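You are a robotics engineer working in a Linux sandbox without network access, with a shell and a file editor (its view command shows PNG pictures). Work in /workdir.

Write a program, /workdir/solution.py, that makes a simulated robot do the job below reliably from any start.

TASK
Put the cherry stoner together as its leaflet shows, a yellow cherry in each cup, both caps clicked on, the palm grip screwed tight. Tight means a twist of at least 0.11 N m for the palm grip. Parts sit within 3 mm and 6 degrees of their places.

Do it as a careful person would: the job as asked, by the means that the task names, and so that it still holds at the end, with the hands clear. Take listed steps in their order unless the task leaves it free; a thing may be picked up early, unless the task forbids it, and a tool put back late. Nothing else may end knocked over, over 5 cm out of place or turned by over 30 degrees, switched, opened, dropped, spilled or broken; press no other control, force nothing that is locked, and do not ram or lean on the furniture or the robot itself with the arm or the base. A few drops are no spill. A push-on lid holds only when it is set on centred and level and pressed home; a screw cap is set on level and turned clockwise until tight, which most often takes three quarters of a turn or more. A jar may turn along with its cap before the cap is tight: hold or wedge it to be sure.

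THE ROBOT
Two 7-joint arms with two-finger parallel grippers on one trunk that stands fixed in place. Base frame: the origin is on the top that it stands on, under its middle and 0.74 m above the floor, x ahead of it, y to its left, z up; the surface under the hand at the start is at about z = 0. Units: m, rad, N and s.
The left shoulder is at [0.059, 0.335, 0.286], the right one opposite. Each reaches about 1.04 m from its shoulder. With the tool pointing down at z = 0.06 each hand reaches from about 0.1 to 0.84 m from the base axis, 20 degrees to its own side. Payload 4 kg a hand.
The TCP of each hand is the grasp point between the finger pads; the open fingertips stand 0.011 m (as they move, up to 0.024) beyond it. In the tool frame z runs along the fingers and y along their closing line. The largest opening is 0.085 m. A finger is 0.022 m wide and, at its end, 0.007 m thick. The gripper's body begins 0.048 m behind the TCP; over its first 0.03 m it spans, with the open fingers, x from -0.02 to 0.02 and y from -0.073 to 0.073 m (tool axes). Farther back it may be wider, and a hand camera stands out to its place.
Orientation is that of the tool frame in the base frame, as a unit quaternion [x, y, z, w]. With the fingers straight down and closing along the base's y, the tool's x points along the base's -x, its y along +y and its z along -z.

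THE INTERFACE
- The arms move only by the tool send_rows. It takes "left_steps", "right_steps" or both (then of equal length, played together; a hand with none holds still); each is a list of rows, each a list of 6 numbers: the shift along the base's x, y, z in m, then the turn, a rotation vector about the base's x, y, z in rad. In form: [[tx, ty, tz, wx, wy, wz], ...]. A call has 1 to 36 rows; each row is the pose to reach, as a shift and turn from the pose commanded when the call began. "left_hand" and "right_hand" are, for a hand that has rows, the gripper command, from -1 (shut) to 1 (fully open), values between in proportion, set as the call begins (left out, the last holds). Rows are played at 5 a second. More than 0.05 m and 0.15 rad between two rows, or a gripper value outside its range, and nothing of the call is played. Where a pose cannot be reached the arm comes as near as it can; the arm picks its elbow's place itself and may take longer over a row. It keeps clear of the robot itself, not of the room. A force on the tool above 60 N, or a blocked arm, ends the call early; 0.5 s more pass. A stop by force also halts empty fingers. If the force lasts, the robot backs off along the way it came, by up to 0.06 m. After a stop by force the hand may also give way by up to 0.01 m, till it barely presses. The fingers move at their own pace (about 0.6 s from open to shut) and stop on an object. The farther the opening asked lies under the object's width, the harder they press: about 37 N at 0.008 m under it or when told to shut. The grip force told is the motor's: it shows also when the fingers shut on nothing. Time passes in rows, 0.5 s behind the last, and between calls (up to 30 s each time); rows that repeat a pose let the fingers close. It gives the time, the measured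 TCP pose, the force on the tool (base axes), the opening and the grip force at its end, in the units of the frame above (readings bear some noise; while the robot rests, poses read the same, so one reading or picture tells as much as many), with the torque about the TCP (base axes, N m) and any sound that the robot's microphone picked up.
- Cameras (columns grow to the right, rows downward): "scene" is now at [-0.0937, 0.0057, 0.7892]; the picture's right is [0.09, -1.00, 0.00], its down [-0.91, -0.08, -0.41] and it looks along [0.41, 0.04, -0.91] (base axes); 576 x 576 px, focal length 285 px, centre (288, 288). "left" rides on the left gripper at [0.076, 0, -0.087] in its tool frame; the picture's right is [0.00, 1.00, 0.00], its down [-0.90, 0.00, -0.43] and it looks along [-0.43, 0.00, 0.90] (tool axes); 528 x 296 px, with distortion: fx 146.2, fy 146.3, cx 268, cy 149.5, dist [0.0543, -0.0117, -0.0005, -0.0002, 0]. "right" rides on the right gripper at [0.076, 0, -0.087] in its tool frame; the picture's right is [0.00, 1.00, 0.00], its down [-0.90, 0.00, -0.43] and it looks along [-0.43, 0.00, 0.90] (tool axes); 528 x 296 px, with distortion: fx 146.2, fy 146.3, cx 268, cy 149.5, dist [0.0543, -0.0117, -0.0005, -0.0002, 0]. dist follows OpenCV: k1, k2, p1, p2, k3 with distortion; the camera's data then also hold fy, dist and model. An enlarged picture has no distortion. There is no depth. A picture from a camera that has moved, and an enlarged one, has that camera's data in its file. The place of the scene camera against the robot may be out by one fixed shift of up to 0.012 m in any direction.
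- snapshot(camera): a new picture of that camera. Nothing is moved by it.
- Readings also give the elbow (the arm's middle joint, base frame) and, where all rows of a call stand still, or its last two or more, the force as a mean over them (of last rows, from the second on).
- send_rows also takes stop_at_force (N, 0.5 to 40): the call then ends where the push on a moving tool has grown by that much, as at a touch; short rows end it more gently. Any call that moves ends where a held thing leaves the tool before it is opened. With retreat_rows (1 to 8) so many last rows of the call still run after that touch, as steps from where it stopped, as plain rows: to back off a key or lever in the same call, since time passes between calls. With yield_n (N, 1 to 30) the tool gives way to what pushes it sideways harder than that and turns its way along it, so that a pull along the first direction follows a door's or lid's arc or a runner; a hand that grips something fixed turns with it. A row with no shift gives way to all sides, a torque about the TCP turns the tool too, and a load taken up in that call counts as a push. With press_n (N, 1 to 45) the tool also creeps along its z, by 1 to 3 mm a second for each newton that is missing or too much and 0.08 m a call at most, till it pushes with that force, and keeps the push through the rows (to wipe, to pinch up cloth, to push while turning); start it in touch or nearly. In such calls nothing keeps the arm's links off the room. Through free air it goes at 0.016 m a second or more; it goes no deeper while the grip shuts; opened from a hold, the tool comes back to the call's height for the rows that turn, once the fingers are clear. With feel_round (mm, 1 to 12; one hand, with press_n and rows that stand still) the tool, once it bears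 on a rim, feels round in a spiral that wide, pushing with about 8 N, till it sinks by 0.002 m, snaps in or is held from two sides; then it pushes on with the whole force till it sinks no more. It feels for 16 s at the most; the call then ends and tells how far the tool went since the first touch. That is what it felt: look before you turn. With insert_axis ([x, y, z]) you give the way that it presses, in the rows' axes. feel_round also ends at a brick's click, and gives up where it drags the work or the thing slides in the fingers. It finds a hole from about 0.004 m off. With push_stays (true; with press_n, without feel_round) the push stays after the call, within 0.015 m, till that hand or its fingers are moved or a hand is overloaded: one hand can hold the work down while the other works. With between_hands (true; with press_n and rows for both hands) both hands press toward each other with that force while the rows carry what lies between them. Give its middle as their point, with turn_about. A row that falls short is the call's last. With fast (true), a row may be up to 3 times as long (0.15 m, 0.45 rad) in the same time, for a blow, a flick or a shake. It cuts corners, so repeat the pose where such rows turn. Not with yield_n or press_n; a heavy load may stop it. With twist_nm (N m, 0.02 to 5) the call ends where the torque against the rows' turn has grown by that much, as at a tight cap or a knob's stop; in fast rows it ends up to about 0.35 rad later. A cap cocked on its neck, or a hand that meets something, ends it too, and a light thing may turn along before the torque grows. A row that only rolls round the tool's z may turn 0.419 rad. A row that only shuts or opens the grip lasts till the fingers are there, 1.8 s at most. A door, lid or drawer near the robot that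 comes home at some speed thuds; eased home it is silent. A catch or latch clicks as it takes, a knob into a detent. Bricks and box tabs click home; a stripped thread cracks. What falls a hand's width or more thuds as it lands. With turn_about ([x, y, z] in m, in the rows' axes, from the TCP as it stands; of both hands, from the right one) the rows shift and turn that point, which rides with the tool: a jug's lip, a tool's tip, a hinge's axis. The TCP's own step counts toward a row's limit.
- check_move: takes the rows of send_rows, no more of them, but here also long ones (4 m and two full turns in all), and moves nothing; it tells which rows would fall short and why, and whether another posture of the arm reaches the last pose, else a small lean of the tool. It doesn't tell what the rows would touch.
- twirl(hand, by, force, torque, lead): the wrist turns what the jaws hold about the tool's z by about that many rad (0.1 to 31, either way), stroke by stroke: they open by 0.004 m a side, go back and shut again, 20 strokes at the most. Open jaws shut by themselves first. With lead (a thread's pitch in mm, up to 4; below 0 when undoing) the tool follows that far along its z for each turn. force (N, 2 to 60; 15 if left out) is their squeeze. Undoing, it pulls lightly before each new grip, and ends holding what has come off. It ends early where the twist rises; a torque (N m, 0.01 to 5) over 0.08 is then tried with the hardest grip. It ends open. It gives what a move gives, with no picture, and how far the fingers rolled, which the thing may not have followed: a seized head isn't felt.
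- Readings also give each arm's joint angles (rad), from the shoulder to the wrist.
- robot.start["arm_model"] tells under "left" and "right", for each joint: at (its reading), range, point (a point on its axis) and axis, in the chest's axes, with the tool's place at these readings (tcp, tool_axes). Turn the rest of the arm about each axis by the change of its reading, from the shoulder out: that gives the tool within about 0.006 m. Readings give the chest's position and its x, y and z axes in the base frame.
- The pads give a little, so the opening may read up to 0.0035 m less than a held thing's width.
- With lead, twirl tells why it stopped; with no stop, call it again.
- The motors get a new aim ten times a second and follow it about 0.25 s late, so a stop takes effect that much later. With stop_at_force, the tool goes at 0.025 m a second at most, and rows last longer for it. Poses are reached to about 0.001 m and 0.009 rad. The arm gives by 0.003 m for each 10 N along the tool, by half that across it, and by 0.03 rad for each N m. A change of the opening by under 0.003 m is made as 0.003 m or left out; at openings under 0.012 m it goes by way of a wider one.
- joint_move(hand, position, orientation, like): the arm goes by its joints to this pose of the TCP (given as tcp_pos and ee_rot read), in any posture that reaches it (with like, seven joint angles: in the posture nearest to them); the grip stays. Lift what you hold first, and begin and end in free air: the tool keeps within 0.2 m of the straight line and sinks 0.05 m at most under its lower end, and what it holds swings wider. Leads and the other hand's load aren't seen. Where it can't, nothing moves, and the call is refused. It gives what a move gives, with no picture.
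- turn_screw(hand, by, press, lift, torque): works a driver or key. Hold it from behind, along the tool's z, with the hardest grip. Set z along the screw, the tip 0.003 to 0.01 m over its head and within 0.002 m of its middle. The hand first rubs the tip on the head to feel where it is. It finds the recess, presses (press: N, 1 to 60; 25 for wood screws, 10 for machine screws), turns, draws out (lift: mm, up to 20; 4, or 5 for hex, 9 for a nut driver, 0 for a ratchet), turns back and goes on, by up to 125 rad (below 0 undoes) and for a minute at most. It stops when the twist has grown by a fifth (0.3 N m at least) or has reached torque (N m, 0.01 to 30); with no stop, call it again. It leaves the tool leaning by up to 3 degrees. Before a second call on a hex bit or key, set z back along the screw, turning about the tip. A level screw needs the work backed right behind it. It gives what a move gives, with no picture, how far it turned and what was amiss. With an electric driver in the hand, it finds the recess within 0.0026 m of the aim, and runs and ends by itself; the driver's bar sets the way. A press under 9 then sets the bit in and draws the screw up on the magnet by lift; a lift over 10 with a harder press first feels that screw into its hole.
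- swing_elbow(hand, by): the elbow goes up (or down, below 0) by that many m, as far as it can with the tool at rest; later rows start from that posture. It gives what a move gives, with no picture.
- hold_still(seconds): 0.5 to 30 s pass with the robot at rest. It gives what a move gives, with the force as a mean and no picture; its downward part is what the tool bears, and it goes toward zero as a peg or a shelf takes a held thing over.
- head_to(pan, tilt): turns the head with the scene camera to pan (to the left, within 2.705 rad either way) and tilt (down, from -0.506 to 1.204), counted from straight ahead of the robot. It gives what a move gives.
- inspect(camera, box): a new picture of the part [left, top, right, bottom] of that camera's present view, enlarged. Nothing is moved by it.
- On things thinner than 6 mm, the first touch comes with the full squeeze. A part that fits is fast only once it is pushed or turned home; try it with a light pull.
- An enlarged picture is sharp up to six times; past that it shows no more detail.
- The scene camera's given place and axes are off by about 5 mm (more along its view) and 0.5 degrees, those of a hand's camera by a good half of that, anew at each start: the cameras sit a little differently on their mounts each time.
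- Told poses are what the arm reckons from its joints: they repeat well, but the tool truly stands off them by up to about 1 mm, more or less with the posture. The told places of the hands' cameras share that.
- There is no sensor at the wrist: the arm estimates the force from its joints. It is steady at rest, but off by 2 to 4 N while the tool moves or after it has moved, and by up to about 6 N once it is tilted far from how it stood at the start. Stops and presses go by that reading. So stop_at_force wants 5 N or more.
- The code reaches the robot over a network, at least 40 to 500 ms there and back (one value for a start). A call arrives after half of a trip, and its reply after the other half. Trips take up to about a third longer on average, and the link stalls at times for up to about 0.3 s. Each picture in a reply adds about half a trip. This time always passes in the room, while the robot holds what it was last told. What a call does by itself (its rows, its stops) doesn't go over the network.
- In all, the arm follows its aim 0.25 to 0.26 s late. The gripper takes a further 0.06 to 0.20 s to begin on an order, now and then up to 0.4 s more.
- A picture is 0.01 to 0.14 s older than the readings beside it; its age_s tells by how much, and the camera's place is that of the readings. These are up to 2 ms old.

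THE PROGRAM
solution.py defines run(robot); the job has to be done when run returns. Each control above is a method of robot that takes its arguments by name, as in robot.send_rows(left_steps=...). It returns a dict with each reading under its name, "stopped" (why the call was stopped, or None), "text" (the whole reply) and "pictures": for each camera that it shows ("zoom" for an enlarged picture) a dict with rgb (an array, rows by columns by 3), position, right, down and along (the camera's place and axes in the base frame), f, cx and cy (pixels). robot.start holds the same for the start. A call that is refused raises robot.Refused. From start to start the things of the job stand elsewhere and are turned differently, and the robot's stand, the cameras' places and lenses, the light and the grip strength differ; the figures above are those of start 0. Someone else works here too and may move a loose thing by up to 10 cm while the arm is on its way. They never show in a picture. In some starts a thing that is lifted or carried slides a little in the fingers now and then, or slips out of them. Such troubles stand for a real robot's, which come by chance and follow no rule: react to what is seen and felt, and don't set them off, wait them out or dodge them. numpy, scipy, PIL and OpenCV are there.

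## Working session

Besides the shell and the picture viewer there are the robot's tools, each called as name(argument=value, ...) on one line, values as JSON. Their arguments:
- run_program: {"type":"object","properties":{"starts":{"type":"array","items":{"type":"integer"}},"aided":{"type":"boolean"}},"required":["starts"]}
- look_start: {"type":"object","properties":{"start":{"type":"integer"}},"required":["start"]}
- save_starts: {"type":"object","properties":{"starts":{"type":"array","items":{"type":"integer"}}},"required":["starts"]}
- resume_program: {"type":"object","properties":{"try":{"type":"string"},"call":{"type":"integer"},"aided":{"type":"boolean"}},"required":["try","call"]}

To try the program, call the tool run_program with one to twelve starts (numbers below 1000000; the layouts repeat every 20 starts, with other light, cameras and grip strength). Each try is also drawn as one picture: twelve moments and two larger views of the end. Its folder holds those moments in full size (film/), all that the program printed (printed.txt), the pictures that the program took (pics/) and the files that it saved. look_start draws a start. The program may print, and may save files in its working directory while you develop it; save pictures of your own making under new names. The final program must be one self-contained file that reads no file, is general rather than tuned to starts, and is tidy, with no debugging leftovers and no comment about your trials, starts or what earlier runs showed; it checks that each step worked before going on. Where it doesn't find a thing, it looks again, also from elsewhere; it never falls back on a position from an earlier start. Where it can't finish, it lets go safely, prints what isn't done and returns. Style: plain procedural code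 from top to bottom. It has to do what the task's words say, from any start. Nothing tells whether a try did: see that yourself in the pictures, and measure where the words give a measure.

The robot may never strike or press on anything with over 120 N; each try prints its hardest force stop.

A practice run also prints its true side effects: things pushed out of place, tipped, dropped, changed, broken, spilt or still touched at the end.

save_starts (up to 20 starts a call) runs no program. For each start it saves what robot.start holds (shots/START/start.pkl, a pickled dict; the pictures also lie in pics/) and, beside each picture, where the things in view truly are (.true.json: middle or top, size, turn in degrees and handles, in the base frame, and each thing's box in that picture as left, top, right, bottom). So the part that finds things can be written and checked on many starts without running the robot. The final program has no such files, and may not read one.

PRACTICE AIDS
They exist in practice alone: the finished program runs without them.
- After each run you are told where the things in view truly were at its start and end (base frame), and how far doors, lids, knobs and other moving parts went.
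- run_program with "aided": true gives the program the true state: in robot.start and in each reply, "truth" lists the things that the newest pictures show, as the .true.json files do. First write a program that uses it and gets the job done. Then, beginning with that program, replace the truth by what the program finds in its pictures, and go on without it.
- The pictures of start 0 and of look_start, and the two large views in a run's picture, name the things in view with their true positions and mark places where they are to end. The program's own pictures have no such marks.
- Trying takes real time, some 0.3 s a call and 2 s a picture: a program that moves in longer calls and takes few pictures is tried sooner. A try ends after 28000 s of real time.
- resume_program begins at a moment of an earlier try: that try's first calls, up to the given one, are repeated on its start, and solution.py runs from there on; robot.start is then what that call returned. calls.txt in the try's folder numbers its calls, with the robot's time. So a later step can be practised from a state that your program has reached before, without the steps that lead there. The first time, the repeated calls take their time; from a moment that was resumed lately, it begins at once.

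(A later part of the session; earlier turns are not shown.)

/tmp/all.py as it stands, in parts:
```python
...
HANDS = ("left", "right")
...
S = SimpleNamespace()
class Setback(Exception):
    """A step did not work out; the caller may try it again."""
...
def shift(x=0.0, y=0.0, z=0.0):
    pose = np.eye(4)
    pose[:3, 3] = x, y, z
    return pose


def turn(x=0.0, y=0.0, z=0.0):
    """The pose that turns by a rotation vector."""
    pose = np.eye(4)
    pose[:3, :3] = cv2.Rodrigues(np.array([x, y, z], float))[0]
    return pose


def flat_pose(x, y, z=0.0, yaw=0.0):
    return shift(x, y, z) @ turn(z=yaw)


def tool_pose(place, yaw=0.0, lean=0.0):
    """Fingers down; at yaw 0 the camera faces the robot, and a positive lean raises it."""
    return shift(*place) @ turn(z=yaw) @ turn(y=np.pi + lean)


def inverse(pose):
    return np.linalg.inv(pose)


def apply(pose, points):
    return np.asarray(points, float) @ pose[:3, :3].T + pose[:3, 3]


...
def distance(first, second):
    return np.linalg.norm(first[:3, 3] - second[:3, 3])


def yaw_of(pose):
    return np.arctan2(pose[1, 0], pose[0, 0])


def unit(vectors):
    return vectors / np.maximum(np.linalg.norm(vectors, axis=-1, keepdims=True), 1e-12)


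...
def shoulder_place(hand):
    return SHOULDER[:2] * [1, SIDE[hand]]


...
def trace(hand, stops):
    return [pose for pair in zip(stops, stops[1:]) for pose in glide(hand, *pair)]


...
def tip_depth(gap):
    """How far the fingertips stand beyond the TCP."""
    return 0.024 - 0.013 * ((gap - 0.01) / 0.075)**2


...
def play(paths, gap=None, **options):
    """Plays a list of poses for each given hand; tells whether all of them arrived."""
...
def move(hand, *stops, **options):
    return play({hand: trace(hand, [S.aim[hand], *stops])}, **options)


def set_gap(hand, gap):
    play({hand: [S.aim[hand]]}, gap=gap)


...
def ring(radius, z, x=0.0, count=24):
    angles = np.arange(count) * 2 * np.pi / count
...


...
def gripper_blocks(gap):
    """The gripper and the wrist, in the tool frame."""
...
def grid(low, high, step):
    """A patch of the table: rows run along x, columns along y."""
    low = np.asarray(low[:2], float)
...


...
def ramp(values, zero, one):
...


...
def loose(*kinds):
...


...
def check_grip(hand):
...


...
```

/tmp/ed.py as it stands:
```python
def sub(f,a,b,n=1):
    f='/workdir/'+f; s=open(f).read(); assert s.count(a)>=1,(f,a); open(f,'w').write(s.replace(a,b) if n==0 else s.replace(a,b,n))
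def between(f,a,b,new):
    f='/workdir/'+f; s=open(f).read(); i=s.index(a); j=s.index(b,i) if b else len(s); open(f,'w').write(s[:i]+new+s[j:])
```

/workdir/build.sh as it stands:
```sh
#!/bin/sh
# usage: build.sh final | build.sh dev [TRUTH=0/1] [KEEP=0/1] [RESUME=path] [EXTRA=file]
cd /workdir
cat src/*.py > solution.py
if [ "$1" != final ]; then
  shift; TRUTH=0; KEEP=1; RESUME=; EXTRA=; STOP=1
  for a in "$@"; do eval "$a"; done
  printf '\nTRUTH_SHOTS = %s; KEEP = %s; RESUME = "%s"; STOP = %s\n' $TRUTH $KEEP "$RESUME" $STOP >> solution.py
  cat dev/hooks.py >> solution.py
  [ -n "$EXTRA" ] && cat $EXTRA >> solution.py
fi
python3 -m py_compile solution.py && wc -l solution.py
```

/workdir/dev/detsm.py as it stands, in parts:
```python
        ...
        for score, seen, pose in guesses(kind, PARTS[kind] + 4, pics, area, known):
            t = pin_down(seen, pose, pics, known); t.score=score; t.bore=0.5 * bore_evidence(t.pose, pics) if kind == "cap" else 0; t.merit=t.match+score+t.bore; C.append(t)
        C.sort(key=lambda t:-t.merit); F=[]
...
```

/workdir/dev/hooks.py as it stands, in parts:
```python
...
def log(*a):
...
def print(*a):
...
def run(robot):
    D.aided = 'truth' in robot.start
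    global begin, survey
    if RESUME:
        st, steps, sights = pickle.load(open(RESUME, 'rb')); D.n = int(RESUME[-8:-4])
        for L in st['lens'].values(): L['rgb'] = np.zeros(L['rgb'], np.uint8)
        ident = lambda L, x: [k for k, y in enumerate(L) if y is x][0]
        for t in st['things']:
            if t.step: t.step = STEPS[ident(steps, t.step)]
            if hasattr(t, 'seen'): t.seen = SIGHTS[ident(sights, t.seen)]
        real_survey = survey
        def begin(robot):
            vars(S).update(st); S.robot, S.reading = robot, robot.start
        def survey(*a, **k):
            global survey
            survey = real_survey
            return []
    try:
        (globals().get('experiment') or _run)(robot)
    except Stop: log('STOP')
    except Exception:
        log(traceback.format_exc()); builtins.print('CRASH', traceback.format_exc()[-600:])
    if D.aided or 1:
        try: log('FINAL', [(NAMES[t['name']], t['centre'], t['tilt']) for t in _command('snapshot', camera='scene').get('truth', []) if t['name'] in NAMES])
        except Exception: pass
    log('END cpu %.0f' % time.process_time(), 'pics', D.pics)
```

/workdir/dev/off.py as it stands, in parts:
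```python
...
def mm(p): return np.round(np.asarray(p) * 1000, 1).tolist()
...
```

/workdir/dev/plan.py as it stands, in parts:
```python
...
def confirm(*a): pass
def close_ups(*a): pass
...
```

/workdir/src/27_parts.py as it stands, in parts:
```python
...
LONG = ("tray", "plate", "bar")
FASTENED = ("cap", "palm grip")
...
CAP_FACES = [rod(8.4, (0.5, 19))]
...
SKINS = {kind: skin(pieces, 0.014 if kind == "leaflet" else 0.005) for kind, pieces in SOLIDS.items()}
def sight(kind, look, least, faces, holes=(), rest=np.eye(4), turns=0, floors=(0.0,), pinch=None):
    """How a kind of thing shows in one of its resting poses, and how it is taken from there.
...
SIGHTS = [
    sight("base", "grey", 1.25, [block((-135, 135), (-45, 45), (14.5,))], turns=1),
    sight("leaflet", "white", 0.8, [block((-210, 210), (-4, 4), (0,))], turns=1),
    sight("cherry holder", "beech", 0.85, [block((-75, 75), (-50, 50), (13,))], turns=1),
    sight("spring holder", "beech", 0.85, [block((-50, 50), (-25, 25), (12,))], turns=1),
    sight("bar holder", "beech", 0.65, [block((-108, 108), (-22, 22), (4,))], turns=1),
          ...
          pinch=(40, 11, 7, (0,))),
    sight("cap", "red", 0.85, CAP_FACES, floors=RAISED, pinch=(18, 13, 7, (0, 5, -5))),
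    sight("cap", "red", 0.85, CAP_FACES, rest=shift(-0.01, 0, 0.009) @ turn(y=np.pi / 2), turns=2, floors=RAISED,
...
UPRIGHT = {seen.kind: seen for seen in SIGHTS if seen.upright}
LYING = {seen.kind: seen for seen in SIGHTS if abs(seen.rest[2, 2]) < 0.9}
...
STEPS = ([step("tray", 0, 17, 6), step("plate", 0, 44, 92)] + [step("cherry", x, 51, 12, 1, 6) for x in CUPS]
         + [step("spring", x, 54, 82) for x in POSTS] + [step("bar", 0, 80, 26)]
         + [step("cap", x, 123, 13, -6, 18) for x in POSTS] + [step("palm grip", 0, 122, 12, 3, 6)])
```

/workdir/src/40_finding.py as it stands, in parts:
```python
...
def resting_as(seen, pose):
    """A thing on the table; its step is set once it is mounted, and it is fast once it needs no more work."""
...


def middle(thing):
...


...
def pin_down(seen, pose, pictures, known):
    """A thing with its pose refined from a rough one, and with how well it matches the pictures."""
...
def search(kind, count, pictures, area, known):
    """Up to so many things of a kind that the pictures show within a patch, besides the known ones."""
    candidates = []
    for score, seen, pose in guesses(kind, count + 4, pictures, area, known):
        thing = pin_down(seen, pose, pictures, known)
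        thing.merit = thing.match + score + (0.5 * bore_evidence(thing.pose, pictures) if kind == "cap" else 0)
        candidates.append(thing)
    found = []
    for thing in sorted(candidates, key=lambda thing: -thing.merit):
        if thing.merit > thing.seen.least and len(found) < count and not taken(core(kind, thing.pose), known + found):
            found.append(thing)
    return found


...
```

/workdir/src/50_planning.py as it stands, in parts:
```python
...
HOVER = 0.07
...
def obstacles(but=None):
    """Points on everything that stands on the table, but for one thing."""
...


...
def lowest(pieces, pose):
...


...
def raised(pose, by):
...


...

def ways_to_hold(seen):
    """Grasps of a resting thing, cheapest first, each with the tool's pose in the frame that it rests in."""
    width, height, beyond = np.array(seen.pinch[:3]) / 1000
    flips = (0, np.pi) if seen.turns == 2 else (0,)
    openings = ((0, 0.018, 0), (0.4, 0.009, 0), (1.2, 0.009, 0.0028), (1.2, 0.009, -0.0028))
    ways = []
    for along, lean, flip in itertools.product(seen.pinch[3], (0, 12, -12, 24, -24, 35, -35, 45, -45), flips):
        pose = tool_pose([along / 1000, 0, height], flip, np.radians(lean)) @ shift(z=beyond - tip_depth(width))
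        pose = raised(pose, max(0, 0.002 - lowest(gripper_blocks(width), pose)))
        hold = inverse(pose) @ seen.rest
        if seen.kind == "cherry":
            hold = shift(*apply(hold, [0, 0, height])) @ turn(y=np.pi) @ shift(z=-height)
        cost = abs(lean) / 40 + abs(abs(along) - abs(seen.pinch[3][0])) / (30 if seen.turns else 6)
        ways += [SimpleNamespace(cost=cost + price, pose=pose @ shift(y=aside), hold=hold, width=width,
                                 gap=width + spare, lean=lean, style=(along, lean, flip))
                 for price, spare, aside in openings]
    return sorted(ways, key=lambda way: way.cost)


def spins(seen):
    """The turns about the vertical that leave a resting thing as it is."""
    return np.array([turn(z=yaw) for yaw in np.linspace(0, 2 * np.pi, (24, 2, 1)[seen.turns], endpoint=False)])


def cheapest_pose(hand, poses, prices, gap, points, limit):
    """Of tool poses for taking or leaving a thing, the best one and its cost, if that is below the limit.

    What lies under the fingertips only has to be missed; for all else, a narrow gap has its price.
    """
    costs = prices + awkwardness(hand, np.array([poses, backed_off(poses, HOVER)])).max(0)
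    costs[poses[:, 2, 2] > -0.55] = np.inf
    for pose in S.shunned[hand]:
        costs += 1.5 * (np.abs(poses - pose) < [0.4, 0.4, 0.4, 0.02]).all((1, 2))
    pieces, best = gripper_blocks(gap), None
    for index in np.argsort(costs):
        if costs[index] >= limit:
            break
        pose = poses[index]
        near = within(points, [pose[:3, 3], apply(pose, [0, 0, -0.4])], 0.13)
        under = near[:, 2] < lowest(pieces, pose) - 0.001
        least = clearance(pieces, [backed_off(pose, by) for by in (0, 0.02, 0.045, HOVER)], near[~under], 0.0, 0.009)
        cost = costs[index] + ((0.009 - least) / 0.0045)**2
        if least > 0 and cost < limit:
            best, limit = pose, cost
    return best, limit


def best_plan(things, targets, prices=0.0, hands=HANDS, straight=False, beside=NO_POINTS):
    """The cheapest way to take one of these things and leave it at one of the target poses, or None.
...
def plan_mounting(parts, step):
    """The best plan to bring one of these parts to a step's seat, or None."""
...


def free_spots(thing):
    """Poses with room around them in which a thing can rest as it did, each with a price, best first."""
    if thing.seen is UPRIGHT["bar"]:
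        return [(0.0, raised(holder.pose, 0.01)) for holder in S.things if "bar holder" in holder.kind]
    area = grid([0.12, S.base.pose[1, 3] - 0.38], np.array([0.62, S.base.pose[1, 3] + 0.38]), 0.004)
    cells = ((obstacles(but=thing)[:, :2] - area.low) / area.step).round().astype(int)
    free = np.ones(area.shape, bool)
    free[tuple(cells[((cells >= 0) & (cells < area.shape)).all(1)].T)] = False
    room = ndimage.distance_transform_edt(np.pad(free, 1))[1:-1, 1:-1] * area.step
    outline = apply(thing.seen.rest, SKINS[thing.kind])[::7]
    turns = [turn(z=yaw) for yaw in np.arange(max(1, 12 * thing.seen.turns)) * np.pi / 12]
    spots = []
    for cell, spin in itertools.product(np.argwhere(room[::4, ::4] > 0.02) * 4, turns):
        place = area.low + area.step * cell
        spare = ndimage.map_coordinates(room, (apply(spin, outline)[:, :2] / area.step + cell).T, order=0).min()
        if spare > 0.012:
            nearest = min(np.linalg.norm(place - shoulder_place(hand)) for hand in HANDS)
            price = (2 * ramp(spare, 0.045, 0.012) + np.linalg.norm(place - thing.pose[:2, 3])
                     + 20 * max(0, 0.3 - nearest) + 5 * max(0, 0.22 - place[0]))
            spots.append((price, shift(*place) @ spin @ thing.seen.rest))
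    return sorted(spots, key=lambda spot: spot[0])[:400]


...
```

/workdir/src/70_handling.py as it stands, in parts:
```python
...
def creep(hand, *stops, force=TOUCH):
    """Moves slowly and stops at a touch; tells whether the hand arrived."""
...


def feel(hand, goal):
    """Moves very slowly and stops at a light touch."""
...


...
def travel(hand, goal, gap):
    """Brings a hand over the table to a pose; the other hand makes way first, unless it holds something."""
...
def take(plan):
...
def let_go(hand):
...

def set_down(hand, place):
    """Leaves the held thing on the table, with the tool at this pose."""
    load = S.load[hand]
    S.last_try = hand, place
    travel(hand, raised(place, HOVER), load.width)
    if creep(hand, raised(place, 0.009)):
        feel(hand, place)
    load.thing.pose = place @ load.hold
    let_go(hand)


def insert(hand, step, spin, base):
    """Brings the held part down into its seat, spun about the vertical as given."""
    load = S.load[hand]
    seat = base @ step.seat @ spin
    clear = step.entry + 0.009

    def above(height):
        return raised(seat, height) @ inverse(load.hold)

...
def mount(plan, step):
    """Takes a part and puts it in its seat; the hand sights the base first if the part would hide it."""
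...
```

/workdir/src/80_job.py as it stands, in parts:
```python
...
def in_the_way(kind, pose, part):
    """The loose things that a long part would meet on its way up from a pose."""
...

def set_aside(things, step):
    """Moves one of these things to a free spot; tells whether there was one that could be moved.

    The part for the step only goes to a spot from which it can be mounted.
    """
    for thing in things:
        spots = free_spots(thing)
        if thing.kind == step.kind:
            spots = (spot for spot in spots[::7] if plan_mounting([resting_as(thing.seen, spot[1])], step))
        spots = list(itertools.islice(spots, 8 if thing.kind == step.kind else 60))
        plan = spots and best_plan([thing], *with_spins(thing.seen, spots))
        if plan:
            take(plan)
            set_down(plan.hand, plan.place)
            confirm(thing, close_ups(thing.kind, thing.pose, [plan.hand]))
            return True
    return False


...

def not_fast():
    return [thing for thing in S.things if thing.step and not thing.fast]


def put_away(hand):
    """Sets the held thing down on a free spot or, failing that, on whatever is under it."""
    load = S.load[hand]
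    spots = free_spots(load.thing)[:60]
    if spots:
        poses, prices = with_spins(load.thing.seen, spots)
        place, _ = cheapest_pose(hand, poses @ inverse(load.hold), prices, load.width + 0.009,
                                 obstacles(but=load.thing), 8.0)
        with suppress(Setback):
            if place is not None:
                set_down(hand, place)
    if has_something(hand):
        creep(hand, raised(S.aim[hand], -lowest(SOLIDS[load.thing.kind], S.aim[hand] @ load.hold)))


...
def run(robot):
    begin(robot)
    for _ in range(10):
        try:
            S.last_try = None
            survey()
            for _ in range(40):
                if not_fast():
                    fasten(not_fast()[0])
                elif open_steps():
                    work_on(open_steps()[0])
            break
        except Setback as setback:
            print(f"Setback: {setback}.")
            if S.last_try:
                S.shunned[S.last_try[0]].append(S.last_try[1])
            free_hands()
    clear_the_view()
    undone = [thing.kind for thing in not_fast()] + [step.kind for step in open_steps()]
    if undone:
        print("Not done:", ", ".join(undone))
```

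```bash
cd /workdir && python3 - <<'E'
exec(open('/tmp/ed.py').read())
sub('src/40_finding.py','''        thing = pin_down(seen, pose, pictures, known)
        thing.merit''','''        thing = pin_down(seen, pose, pictures, known)
        if kind in FASTENED and thing.match > 0.5:
            thing = pin_down(seen, thing.pose, pictures, known)
        thing.merit''')
sub('dev/detsm.py',"t = pin_down(seen, pose, pics, known); ","t = pin_down(seen, pose, pics, known); t = pin_down(seen, t.pose, pics, known) if t.match > 0.5 else t; ")
sub('src/27_parts.py','"red", 0.85, CAP_FACES','"red", 1.05, CAP_FACES',0)
between('src/50_planning.py','def ways_to_hold','def spins','''def ways_to_hold(seen):
    """Grasps of a resting thing, cheapest first, each with the tool's pose in the frame that it rests in."""
    width, height, beyond = np.array(seen.pinch[:3]) / 1000
    leans = (0, 12, -12, 24, -24, 35, -35, 45, -45) + (() if seen.upright or seen.kind in LONG else (55, 65))
    openings = ((0, 0.018, 0), (0.4, 0.009, 0), (1.2, 0.009, 0.0028), (1.2, 0.009, -0.0028))
    ways = []
    for along, lean, flip in itertools.product(seen.pinch[3], leans, (0,) if seen.upright else (0, np.pi)):
        pose = tool_pose([along / 1000, 0, height], flip, np.radians(lean)) @ shift(z=beyond - tip_depth(width))
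        pose = raised(pose, max(0, 0.002 - lowest(gripper_blocks(width), pose)))
        hold = inverse(pose) @ seen.rest
        if seen.kind == "cherry":
            hold = shift(*apply(hold, [0, 0, height])) @ turn(y=np.pi) @ shift(z=-height)
        cost = abs(lean) / 40 + abs(abs(along) - abs(seen.pinch[3][0])) / (30 if seen.turns else 6)
        ways += [SimpleNamespace(cost=cost + price, pose=pose @ shift(y=aside), hold=hold, width=width,
                                 gap=width + spare, lean=lean, style=(along, lean, flip))
                 for price, spare, aside in openings]
    return sorted(ways, key=lambda way: way.cost)


''')
sub('src/50_planning.py','''    costs[poses[:, 2, 2] > -0.55] = np.inf
    for pose in S.shunned[hand]:
        costs += 1.5 * (np.abs(poses - pose) < [0.4, 0.4, 0.4, 0.02]).all((1, 2))
    pieces, best = gripper_blocks(gap), None
''','''    costs += 2 * ramp(poses[:, 2, 2], -0.7, -0.4)
    pieces, best = gripper_blocks(gap), None
    costs[(poses[:, 2, 2] > -0.4) | ((poses[:, 2, :3] @ np.vstack(pieces).T).min(1) + poses[:, 2, 3] < 0.001)] = np.inf
    for pose in S.shunned[hand]:
        costs += 1.5 * (np.abs(poses - pose) < [0.4, 0.4, 0.4, 0.02]).all((1, 2))
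''')
between('src/50_planning.py','def free_spots',None,'''def free_spots(thing, seen):
    """Level frames with room around them in which a thing can rest as in the sight, each with a price, best first."""
    if seen is UPRIGHT["bar"]:
        return [(0.0, raised(holder.pose, 0.01)) for holder in S.things if "bar holder" in holder.kind]
    area = grid([0.12, S.base.pose[1, 3] - 0.38], np.array([0.62, S.base.pose[1, 3] + 0.38]), 0.004)
    cells = ((obstacles(but=thing)[:, :2] - area.low) / area.step).round().astype(int)
    free = np.ones(area.shape, bool)
    free[tuple(cells[((cells >= 0) & (cells < area.shape)).all(1)].T)] = False
    room = ndimage.distance_transform_edt(np.pad(free, 1))[1:-1, 1:-1] * area.step
    outline = apply(seen.rest, SKINS[thing.kind])[::7]
    turns = [turn(z=yaw) for yaw in np.arange(12 * seen.turns) * np.pi / 12]
    if thing.kind not in LONG:
        outline, turns = ring(1000 * np.linalg.norm(outline[:, :2], axis=1).max(), 0), [np.eye(4)]
    spots = []
    for cell, spin in itertools.product(np.argwhere(room[::4, ::4] > 0.02) * 4, turns):
        place = area.low + area.step * cell
        spare = ndimage.map_coordinates(room, (apply(spin, outline)[:, :2] / area.step + cell).T, order=0).min()
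        if spare > 0.012:
            nearest = min(np.linalg.norm(place - shoulder_place(hand)) for hand in HANDS)
            price = (2 * ramp(spare, 0.045, 0.012) + np.linalg.norm(place - thing.pose[:2, 3])
                     + 20 * max(0, 0.3 - nearest) + 5 * max(0, 0.22 - place[0]))
            spots.append((price, shift(*place) @ spin))
    return sorted(spots, key=lambda spot: spot[0])[:400]


def with_spins(seen, spots, rest):
    """The poses and prices of a thing that rests on these spots, in all the turns that make no difference."""
    turns = spins(seen if seen.kind in LONG else UPRIGHT[seen.kind])
    return np.vstack([frame @ turns @ rest for _, frame in spots]), np.repeat([price for price, _ in spots], len(turns))


def plan_moving(thing, seen, step):
    """The best plan to leave a thing on a free spot, resting as in the sight; None without one.

    The part for the step only goes to a spot from which it can be mounted. An overturned part is
    not turned quite as far as onto its side, and topples the rest of the way.
    """
    spots, rest = free_spots(thing, seen), seen.rest
    if seen is not thing.seen and not seen.upright:
        rest = shift(z=seen.pinch[1] / 1000 + 0.001) @ turn(y=0.13) @ shift(z=-seen.pinch[1] / 1000) @ rest
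        spots = spots[::5]
    elif thing.kind == step.kind:
        spots = (spot for spot in spots[::7] if plan_mounting([resting_as(seen, spot[1] @ rest)], step))
        spots = list(itertools.islice(spots, 16))
    return best_plan([thing], *with_spins(seen, spots[:80], rest)) if spots else None
''')
between('src/80_job.py','def set_aside','def not_fast','''def move_to_free_spot(options, step):
    """Moves a thing as the first feasible pair of thing and sight says; tells whether there was one."""
    for thing, seen in options:
        plan = plan_moving(thing, seen, step)
        if plan:
            take(plan)
            set_down(plan.hand, plan.place, seen)
            confirm(thing, close_ups(thing.kind, thing.pose, [plan.hand, "scene"]))
            return True
    return False


def work_on(step):
    """Mounts a part, or else moves one thing that hinders that, or stands the part up."""
    parts = loose(step.kind)
    if not parts:
        raise Setback(f"no {step.kind} can be found")
    seat = S.base.pose @ step.seat
    hindrances = in_the_way(step.kind, parts[0].pose, parts[0]) + in_the_way(step.kind, seat, parts[0])
    if move_to_free_spot([(thing, thing.seen) for thing in hindrances], step):
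        return
    ready = [part for part in parts if part.seen.upright or part.kind not in FASTENED]
    plan = ready and plan_mounting(ready, step)
    if plan:
        mount(plan, step)
        return
    options = [(part, UPRIGHT[part.kind] if part.pose[2, 2] > -0.5 else LYING[part.kind])
               for part in parts if not part.seen.upright and part.kind not in LONG]
    neighbours = [thing for thing in loose() if thing.kind != step.kind and distance(thing.pose, parts[0].pose) < 0.08]
    if not move_to_free_spot(options + [(thing, thing.seen) for thing in parts + neighbours], step):
        raise Setback(f"the {step.kind} cannot be reached")


''')
sub('src/80_job.py','''    spots = free_spots(load.thing)[:60]
    if spots:
        poses, prices = with_spins(load.thing.seen, spots)
''','''    seen = load.thing.seen
    spots = free_spots(load.thing, seen)[:60]
    if spots:
        poses, prices = with_spins(seen, spots, seen.rest)
''')
sub('src/80_job.py','set_down(hand, place)\n','set_down(hand, place, seen)\n')
between('src/70_handling.py','def set_down','def insert','''def set_down(hand, place, seen):
    """Leaves the held thing on the table, with the tool at this pose, to rest as in the sight."""
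    load = S.load[hand]
    S.last_try = hand, place
    travel(hand, raised(place, HOVER), load.width)
    if creep(hand, raised(place, 0.009)):
        feel(hand, place)
    frame = place @ load.hold @ inverse(seen.rest)
    load.thing.seen = seen
    load.thing.pose = flat_pose(*frame[:2, 3], 0.01 * (seen is UPRIGHT["bar"]), yaw_of(frame)) @ seen.rest
    let_go(hand)


''')
E
cat dev/plan.py; cat > dev/planaft.py <<'E'
exec(open('/workdir/dev/off.py').read())
S.shunned={h:[] for h in HANDS}; S.busy_hand=None
def show(p): return p and '%s cost %.2f %s pick lean %.0f to %s lean %.0f'%(p.hand,p.cost,np.round(p.way.style,1).tolist(),p.way.lean,mm(p.place[:3,3]),np.degrees(np.arcsin(p.place[2,0])))
for s in map(int,sys.argv[1:]):
    S.things,S.clutter=pickle.load(open('/tmp/things%d.pkl'%s,'rb')); S.base=S.things[0]
    for t in S.things:
        if hasattr(t,'seen'): t.seen=[x for x in SIGHTS if x.kind==t.kind and np.abs(x.rest-t.seen.rest).max()<0.01][0]
    for t in loose('cap','palm grip','spring'):
        step=[x for x in STEPS if x.kind==t.kind][0]
        while not t.seen.upright:
            t0=time.time(); seen=UPRIGHT[t.kind] if t.pose[2,2]>-0.5 else LYING[t.kind]
            p=plan_moving(t,seen,step); print(s,t.kind,mm(middle(t)),'tilt %.0f'%np.degrees(np.arccos(t.pose[2,2].clip(-1,1))),'%.0fs'%(time.time()-t0),show(p),flush=True)
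            if not p: break
            f=p.place@p.way.hold@inverse(seen.rest); t.seen=seen; t.pose=flat_pose(*f[:2,3],0,yaw_of(f))@seen.rest
E
export OMP_NUM_THREADS=1; (python3 dev/detaft.py 21 > /tmp/o3; python3 dev/planaft.py 20 21 > /tmp/o1 2>&1 & python3 dev/planaft.py 25 27 28 31 > /tmp/o2 2>&1; wait); cat /tmp/o3 /tmp/o1 /tmp/o2
```

```text
exec(open('/workdir/dev/off.py').read())
def tool(h): return shift(9,9,9)
def desc(p):
    return '%s %s c%.1f%s%s'%(p.thing.kind[:3],p.hand[0],p.cost,' L%d'%p.way.lean if p.way.lean else '',' n' if p.way.gap-p.way.width<.01 else '')
f=lambda r:'NONE' if r is None else '%d%s'%(100*min(q[2,3] for q in r),'v'*(len(r)-2))
def go(p,place,entry,extra=NO_POINTS):
    h=p.hand; pick=p.thing.pose@p.grasp; cur=S.at[h] if S.busy_hand==h else home(h); r0=''
    if S.busy_hand==OTHER[h] and not len(extra):
        r0=f(route(OTHER[h],S.at[OTHER[h]],home(OTHER[h]),0.085,obstacles())); r0=' home'+r0 if r0=='NONE' else ''
    r1=route(h,cur,backed_off(pick,HOVER),p.way.gap,np.vstack([obstacles(),extra]))
    r2=route(h,raised(backed_off(pick,HOVER-0.025),0.025) if not len(extra) else pick,raised(place,entry),p.way.width,obstacles(p.thing),(p.thing.kind,p.way.hold))
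    S.at[h]=backed_off(place,HOVER); S.busy_hand=h; p.thing.pose=place@p.way.hold
    out.append(desc(p)+r0+' '+f(r1)+'/'+f(r2))
def take(p): S.p=p
def set_down(h,t): go(S.p,t,HOVER); out[-1]='ASIDE '+out[-1]+'@%d,%d'%tuple(t[:2,3]*1000)
def confirm(*a): pass
def close_ups(*a): pass
def mount(p,step):
    extra=NO_POINTS
    if p.offer:
        go(p.offer,p.offer.place,0); out[-1]='OFFER %s %s %s'%(out[-1],p.offer.way.style,mm(p.offer.place[:3,3]).__repr__().replace(' ',''))+' taker %s cams %d %d'%(p.way.style,np.sign(p.offer.place[0,0]),np.sign((p.thing.pose@p.grasp)[0,0])); extra=gripper_skin(p.offer.place,0.012)
    go(p,p.place,max(step.entry + 0.025, 0.16 - step.seat[2, 3] if step.kind == "tray" else 0.05),extra); count_as_mounted(p.thing,step)
for s in map(int,sys.argv[1:]):
    S.things,S.clutter=pickle.load(open(f'/tmp/world{s}.pkl','rb')); S.base=S.things[0]; S.busy_hand=None; S.at={}; out=[]; t0=time.time(); S.shunned={h:[] for h in HANDS}
    for t in S.things:
        t.seen=[q for q in SIGHTS if q.kind==t.kind and q.upright==t.seen.upright][0]; t.fast=False
    for bar in loose('bar'):
        if bar.seen.upright: S.things.append(SimpleNamespace(kind="hidden bar holder", step=None,pose=flat_pose(*bar.pose[:2, 3], 0, yaw_of(bar.pose))))
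    for i in range(24):
        if not open_steps(): break
        st=open_steps()[0]
        try: work_on(st)
        except Setback as e:
            out.append(str(e).upper()); S.things.append(SimpleNamespace(kind=st.kind,step=st,pose=S.base.pose@st.seat))
    print(s,'%.0fs'%(time.time()-t0),'; '.join(o for o in out if 'c0.' not in o and 'c1.' not in o or 'ASIDE' in o or 'NONE' in o or 'OFFER' in o or 'v' in o)[:700],flush=True)
21 20s missing []
    palm grip [199.1, -121.5, 17.7] tilt 63 axis 62 merit 1.20 match 0.78 ('err', [0.1, -1.5, 0.7], 63, 162.0)
    cap [268.3, -174.9, 9.0] tilt 90 axis 109 merit 1.73 match 0.86 ('err', [-0.7, -1.9, 0.0], 90, -164.0)
    cap [53.6, -195.6, 9.0] tilt 90 axis 19 merit 1.70 match 0.87 ('err', [-1.4, -2.6, 0.0], 90, 107.0)
    spring [161.2, -100.4, 7.0] tilt 90 axis 79 merit 1.33 match 0.72 ('err', [-1.8, -1.4, -0.0], 90, -12.0)
    spring [303.1, -279.9, 7.0] tilt 90 axis 147 merit 1.32 match 0.75 ('err', [-0.9, -1.9, 0.0], 90, -123.0)
20 palm grip [177.6, -125.9, 8.3] tilt 180 1s right cost 3.80 [0.0, -45.0, 3.1] pick lean -45 to [536.0, -335.5, 26.4] lean 65
20 palm grip [536.0, -318.8, 21.7] tilt 63 0s right cost 1.02 [2, 12, 0] pick lean 12 to [554.9, -346.7, 32.5] lean -51
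20 cap [263.1, -0.0, 19.0] tilt 90 1s left cost 2.09 [4.5, -45.0, 3.1] pick lean -45 to [552.0, 273.7, 27.1] lean 45
20 spring [301.8, -105.4, 7.0] tilt 90 1s None
21 palm grip [202.6, -114.6, 21.7] tilt 63 1s left cost 2.29 [2, 12, 0] pick lean 12 to [493.5, 298.5, 32.5] lean -51
21 cap [268.3, -174.9, 9.0] tilt 90 1s None
21 cap [53.6, -195.6, 9.0] tilt 90 1s left cost 2.16 [4.5, -45.0, 3.1] pick lean -45 to [459.5, -258.6, 27.1] lean 45
21 spring [161.2, -100.4, 7.0] tilt 90 1s right cost 2.63 [15.0, -35.0, 3.1] pick lean -35 to [536.0, -292.0, 53.9] lean 55
21 spring [303.1, -279.9, 7.0] tilt 90 1s left cost 2.23 [15, 45, 0] pick lean 45 to [573.1, 292.0, 56.4] lean -45
25 palm grip [285.5, -264.0, 21.7] tilt 63 0s left cost 1.86 [2.0, -12.0, 3.1] pick lean -12 to [510.4, -313.9, 32.5] lean 51
25 cap [526.9, -233.9, 10.0] tilt 180 3s right cost 1.44 [3, 45, 0] pick lean 45 to [358.0, -227.2, 27.6] lean -38
25 cap [345.1, -223.8, 9.0] tilt 90 2s left cost 2.61 [4.5, 45.0, 0.0] pick lean 45 to [344.7, -262.6, 27.1] lean -45
25 spring [187.1, -232.3, 7.0] tilt 90 1s None
27 spring [211.5, -375.9, 7.0] tilt 90 1s None
28 spring [187.2, -114.3, 7.0] tilt 90 1s left cost 2.31 [15, 45, 0] pick lean 45 to [513.9, 303.8, 56.4] lean -45
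31 palm grip [335.2, -201.8, 8.3] tilt 180 4s left cost 5.09 [0.0, -45.0, 3.1] pick lean -45 to [447.8, 302.2, 26.4] lean 65
31 palm grip [439.4, 287.7, 21.7] tilt 63 0s left cost 1.02 [2.0, -24.0, 3.1] pick lean -24 to [440.0, 297.8, 34.5] lean 39
31 cap [252.4, -378.6, 9.0] tilt 90 0s None
31 spring [218.8, -157.3, 7.0] tilt 90 1s left cost 1.99 [15.0, -45.0, 3.1] pick lean -45 to [324.9, -218.1, 56.4] lean 45
```

```bash
cd /workdir && python3 - <<'E'
exec(open('/tmp/ed.py').read())
sub('src/50_planning.py','''    turns = [turn(z=yaw) for yaw in np.arange(12 * seen.turns) * np.pi / 12]
    if thing.kind not in LONG:
        outline, turns = ring(1000 * np.linalg.norm(outline[:, :2], axis=1).max(), 0), [np.eye(4)]
    spots = []
    for cell, spin in itertools.product(np.argwhere(room[::4, ::4] > 0.02) * 4, turns):
        place = area.low + area.step * cell
''','''    cells = np.repeat(np.argwhere(room[::4, ::4] > 0.02) * 4, 12 * seen.turns if thing.kind in LONG else 1, axis=0)
    spots = []
    for index, cell in enumerate(cells):
        place, spin = area.low + area.step * cell, turn(z=index * 7 * np.pi / 12)
''')
between('src/50_planning.py','def with_spins',None,'''def with_spins(seen, spots, rest):
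    """The poses and prices of a thing that rests on these spots, in all the turns that make no difference to it."""
    poses = np.vstack([frame @ spins(seen) @ rest for _, frame in spots])
    return poses, np.repeat([price for price, _ in spots], len(spins(seen)))


def overturned(part):
    """Whether a part has to be stood up on the table before it can be mounted."""
    return part.kind in FASTENED and not part.seen.upright


def righted(seen):
    """The sight that comes next on the way to standing upright."""
    return UPRIGHT[seen.kind] if seen.rest[2, 2] > -0.5 else LYING[seen.kind]


def release_pose(first, second):
    """The pose in which a part is let go to change from one sight to another; onto its side it topples a little."""
    if second is first or second.upright:
        return second.rest
    height = second.pinch[1] / 1000
    return shift(z=height + 0.001) @ turn(y=0.13) @ shift(z=-height) @ second.rest


def leads_on(seen, frame, step):
    """Whether the part for a step, resting on a spot as in the sight, could be mounted or righted from there."""
    part = resting_as(seen, frame @ seen.rest)
    if overturned(part):
        return best_plan([part], frame @ spins(UPRIGHT[part.kind]) @ release_pose(seen, righted(seen)))
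    return plan_mounting([part], step)


def plan_moving(thing, seen, step):
    """The best plan to leave a thing on a free spot, resting as in the sight; None without one."""
    spots = free_spots(thing, seen)
    if thing.kind == step.kind:
        spots = list(itertools.islice((spot for spot in spots[::5] if leads_on(seen, spot[1], step)), 30))
    return spots and best_plan([thing], *with_spins(seen, spots[:60], release_pose(thing.seen, seen)))
''')
sub('src/80_job.py','if part.seen.upright or part.kind not in FASTENED]','if not overturned(part)]')
sub('src/80_job.py','''    options = [(part, UPRIGHT[part.kind] if part.pose[2, 2] > -0.5 else LYING[part.kind])
               for part in parts if not part.seen.upright and part.kind not in LONG]
''','''    options = [(part, righted(part.seen)) for part in parts if overturned(part)]
''')
E
cat > dev/planaft.py <<'E'
exec(open('/workdir/dev/off.py').read())
S.shunned={h:[] for h in HANDS}; S.busy_hand=None
def show(p): return p and '%s cost %.2f %s to %s lean %.0f'%(p.hand,p.cost,np.round(p.way.style,1).tolist(),mm(p.place[:3,3]),np.degrees(np.arcsin(p.place[2,0])))
for s in map(int,sys.argv[1:]):
    S.things,S.clutter=pickle.load(open('/tmp/things%d.pkl'%s,'rb')); S.base=S.things[0]
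    for t in S.things:
        if hasattr(t,'seen'): t.seen=[x for x in SIGHTS if x.kind==t.kind and np.abs(x.rest-t.seen.rest).max()<0.01][0]
    for t in loose('cap','palm grip','spring'):
        step=[x for x in STEPS if x.kind==t.kind][0]
        while not t.seen.upright:
            t0=time.time()
            if t.kind=='spring' and plan_mounting([t],step): break
            for seen in ([righted(t.seen)] if overturned(t) else [])+[t.seen]:
                p=plan_moving(t,seen,step); print(s,t.kind,mm(middle(t)),'tilt %.0f'%np.degrees(np.arccos(t.pose[2,2].clip(-1,1))),'%.0fs'%(time.time()-t0),'same' if seen is t.seen else '',show(p),flush=True)
                if p: break
            if not p: break
            f=p.place@p.way.hold@inverse(seen.rest); t.seen=seen; t.pose=flat_pose(*f[:2,3],0,yaw_of(f))@seen.rest
E
export OMP_NUM_THREADS=1; (python3 dev/planaft.py 20 21 > /tmp/o1 2>&1 & python3 dev/planaft.py 25 27 28 31 > /tmp/o2 2>&1; wait); cat /tmp/o1 /tmp/o2
```

```text
20 palm grip [177.6, -125.9, 8.3] tilt 180 7s  right cost 4.93 [0.0, -45.0, 3.1] to [524.0, -287.0, 26.4] lean 65
20 palm grip [519.7, -270.8, 21.7] tilt 63 1s  right cost 6.06 [2, 12, 0] to [522.9, -314.7, 32.5] lean -51
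20 cap [263.1, -0.0, 19.0] tilt 90 1s  left cost 2.09 [4.5, -45.0, 3.1] to [563.4, 289.1, 27.1] lean 45
20 spring [301.8, -105.4, 7.0] tilt 90 13s same None
21 palm grip [202.6, -114.6, 21.7] tilt 63 1s  left cost 2.30 [2, 12, 0] to [493.5, 314.5, 32.5] lean -51
21 cap [268.3, -174.9, 9.0] tilt 90 2s  None
21 cap [268.3, -174.9, 9.0] tilt 90 18s same left cost 1.22 [4.5, 0.0, 0.0] to [569.2, 341.3, 26.9] lean -0
21 cap [568.0, 336.9, 9.0] tilt 90 1s  left cost 1.35 [4.5, 45.0, 0.0] to [572.6, 338.0, 27.1] lean -45
21 cap [53.6, -195.6, 9.0] tilt 90 1s  left cost 2.14 [4.5, -45.0, 3.1] to [447.2, -271.8, 27.1] lean 45
25 palm grip [285.5, -264.0, 21.7] tilt 63 1s  left cost 1.86 [2.0, -12.0, 3.1] to [510.4, -313.9, 32.5] lean 51
25 cap [526.9, -233.9, 10.0] tilt 180 25s  right cost 2.57 [3, 35, 0] to [480.0, -365.3, 25.4] lean -48
25 cap [472.6, -352.5, 9.0] tilt 90 3s  left cost 2.72 [4.5, 45.0, 0.0] to [331.5, -259.0, 27.1] lean -45
25 spring [187.1, -232.3, 7.0] tilt 90 13s same left cost 2.42 [15.0, 12.0, 3.1] to [301.5, -217.0, 27.7] lean 12
31 palm grip [335.2, -201.8, 8.3] tilt 180 7s  left cost 4.76 [0.0, -45.0, 3.1] to [444.0, 287.8, 26.4] lean 65
31 palm grip [439.7, 271.6, 21.7] tilt 63 1s  left cost 0.97 [2.0, -24.0, 3.1] to [440.0, 297.8, 34.5] lean 39
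31 cap [252.4, -378.6, 9.0] tilt 90 1s  None
31 cap [252.4, -378.6, 9.0] tilt 90 17s same right cost 2.52 [4.5, -35.0, 0.0] to [540.1, -355.3, 27.8] lean -35
31 cap [536.0, -351.3, 9.0] tilt 90 2s  right cost 4.69 [4.5, -35.0, 3.1] to [536.0, -354.1, 24.7] lean 55
```

```bash
cd /workdir && python3 - <<'E'
exec(open('/tmp/ed.py').read())
sub('src/50_planning.py','''        spots = list(itertools.islice((spot for spot in spots[::5] if leads_on(seen, spot[1], step)), 30))
''','''        onward = ((price, frame, leads_on(seen, frame, step)) for price, frame in spots[::5])
        spots = list(itertools.islice(((price + plan.cost / 2, frame) for price, frame, plan in onward if plan), 30))
''')
sub('src/50_planning.py','''    """Whether the part for a step, resting on a spot as in the sight, could be mounted or righted from there."""''','''    """A plan to mount or to right the part for a step, were it resting on a spot as in the sight; or None."""''')
sub('dev/hooks.py',"t.seen = SIGHTS[ident(sights, t.seen)]","t.seen = [x for x in SIGHTS if x.kind == t.kind and np.abs(x.rest - t.seen.rest).max() < 0.01][0]")
sub('src/80_job.py','for _ in range(10):','for _ in range(14):')
E
cat > dev/dropflow.py <<'E'

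_insert = insert
DROPPED = {}
def insert(hand, step, spin, base):
    if DROPPED.get(step.kind, 0) < {'cap': 2, 'palm grip': 2}.get(step.kind, 0):
        DROPPED[step.kind] = DROPPED.get(step.kind, 0) + 1
        a = S.aim[hand]; b = raised(a, 0.05); move(hand, b)
        d = unit((S.base.pose[:3, 3] - b[:3, 3]) * [1, 1, 0])
        log('TESTDROP', step.kind)
        play({hand: trace(hand, [b, shift(*d * 0.05) @ raised(b, 0.05)])}, gap=S.load[hand].width + 0.012)
        set_gap(hand, 0)
        check_grip(hand)
    _insert(hand, step, spin, base)
E
./build.sh dev TRUTH=0 STOP=10 KEEP=1 EXTRA=dev/dropflow.py
```

```text
1801 solution.py
```

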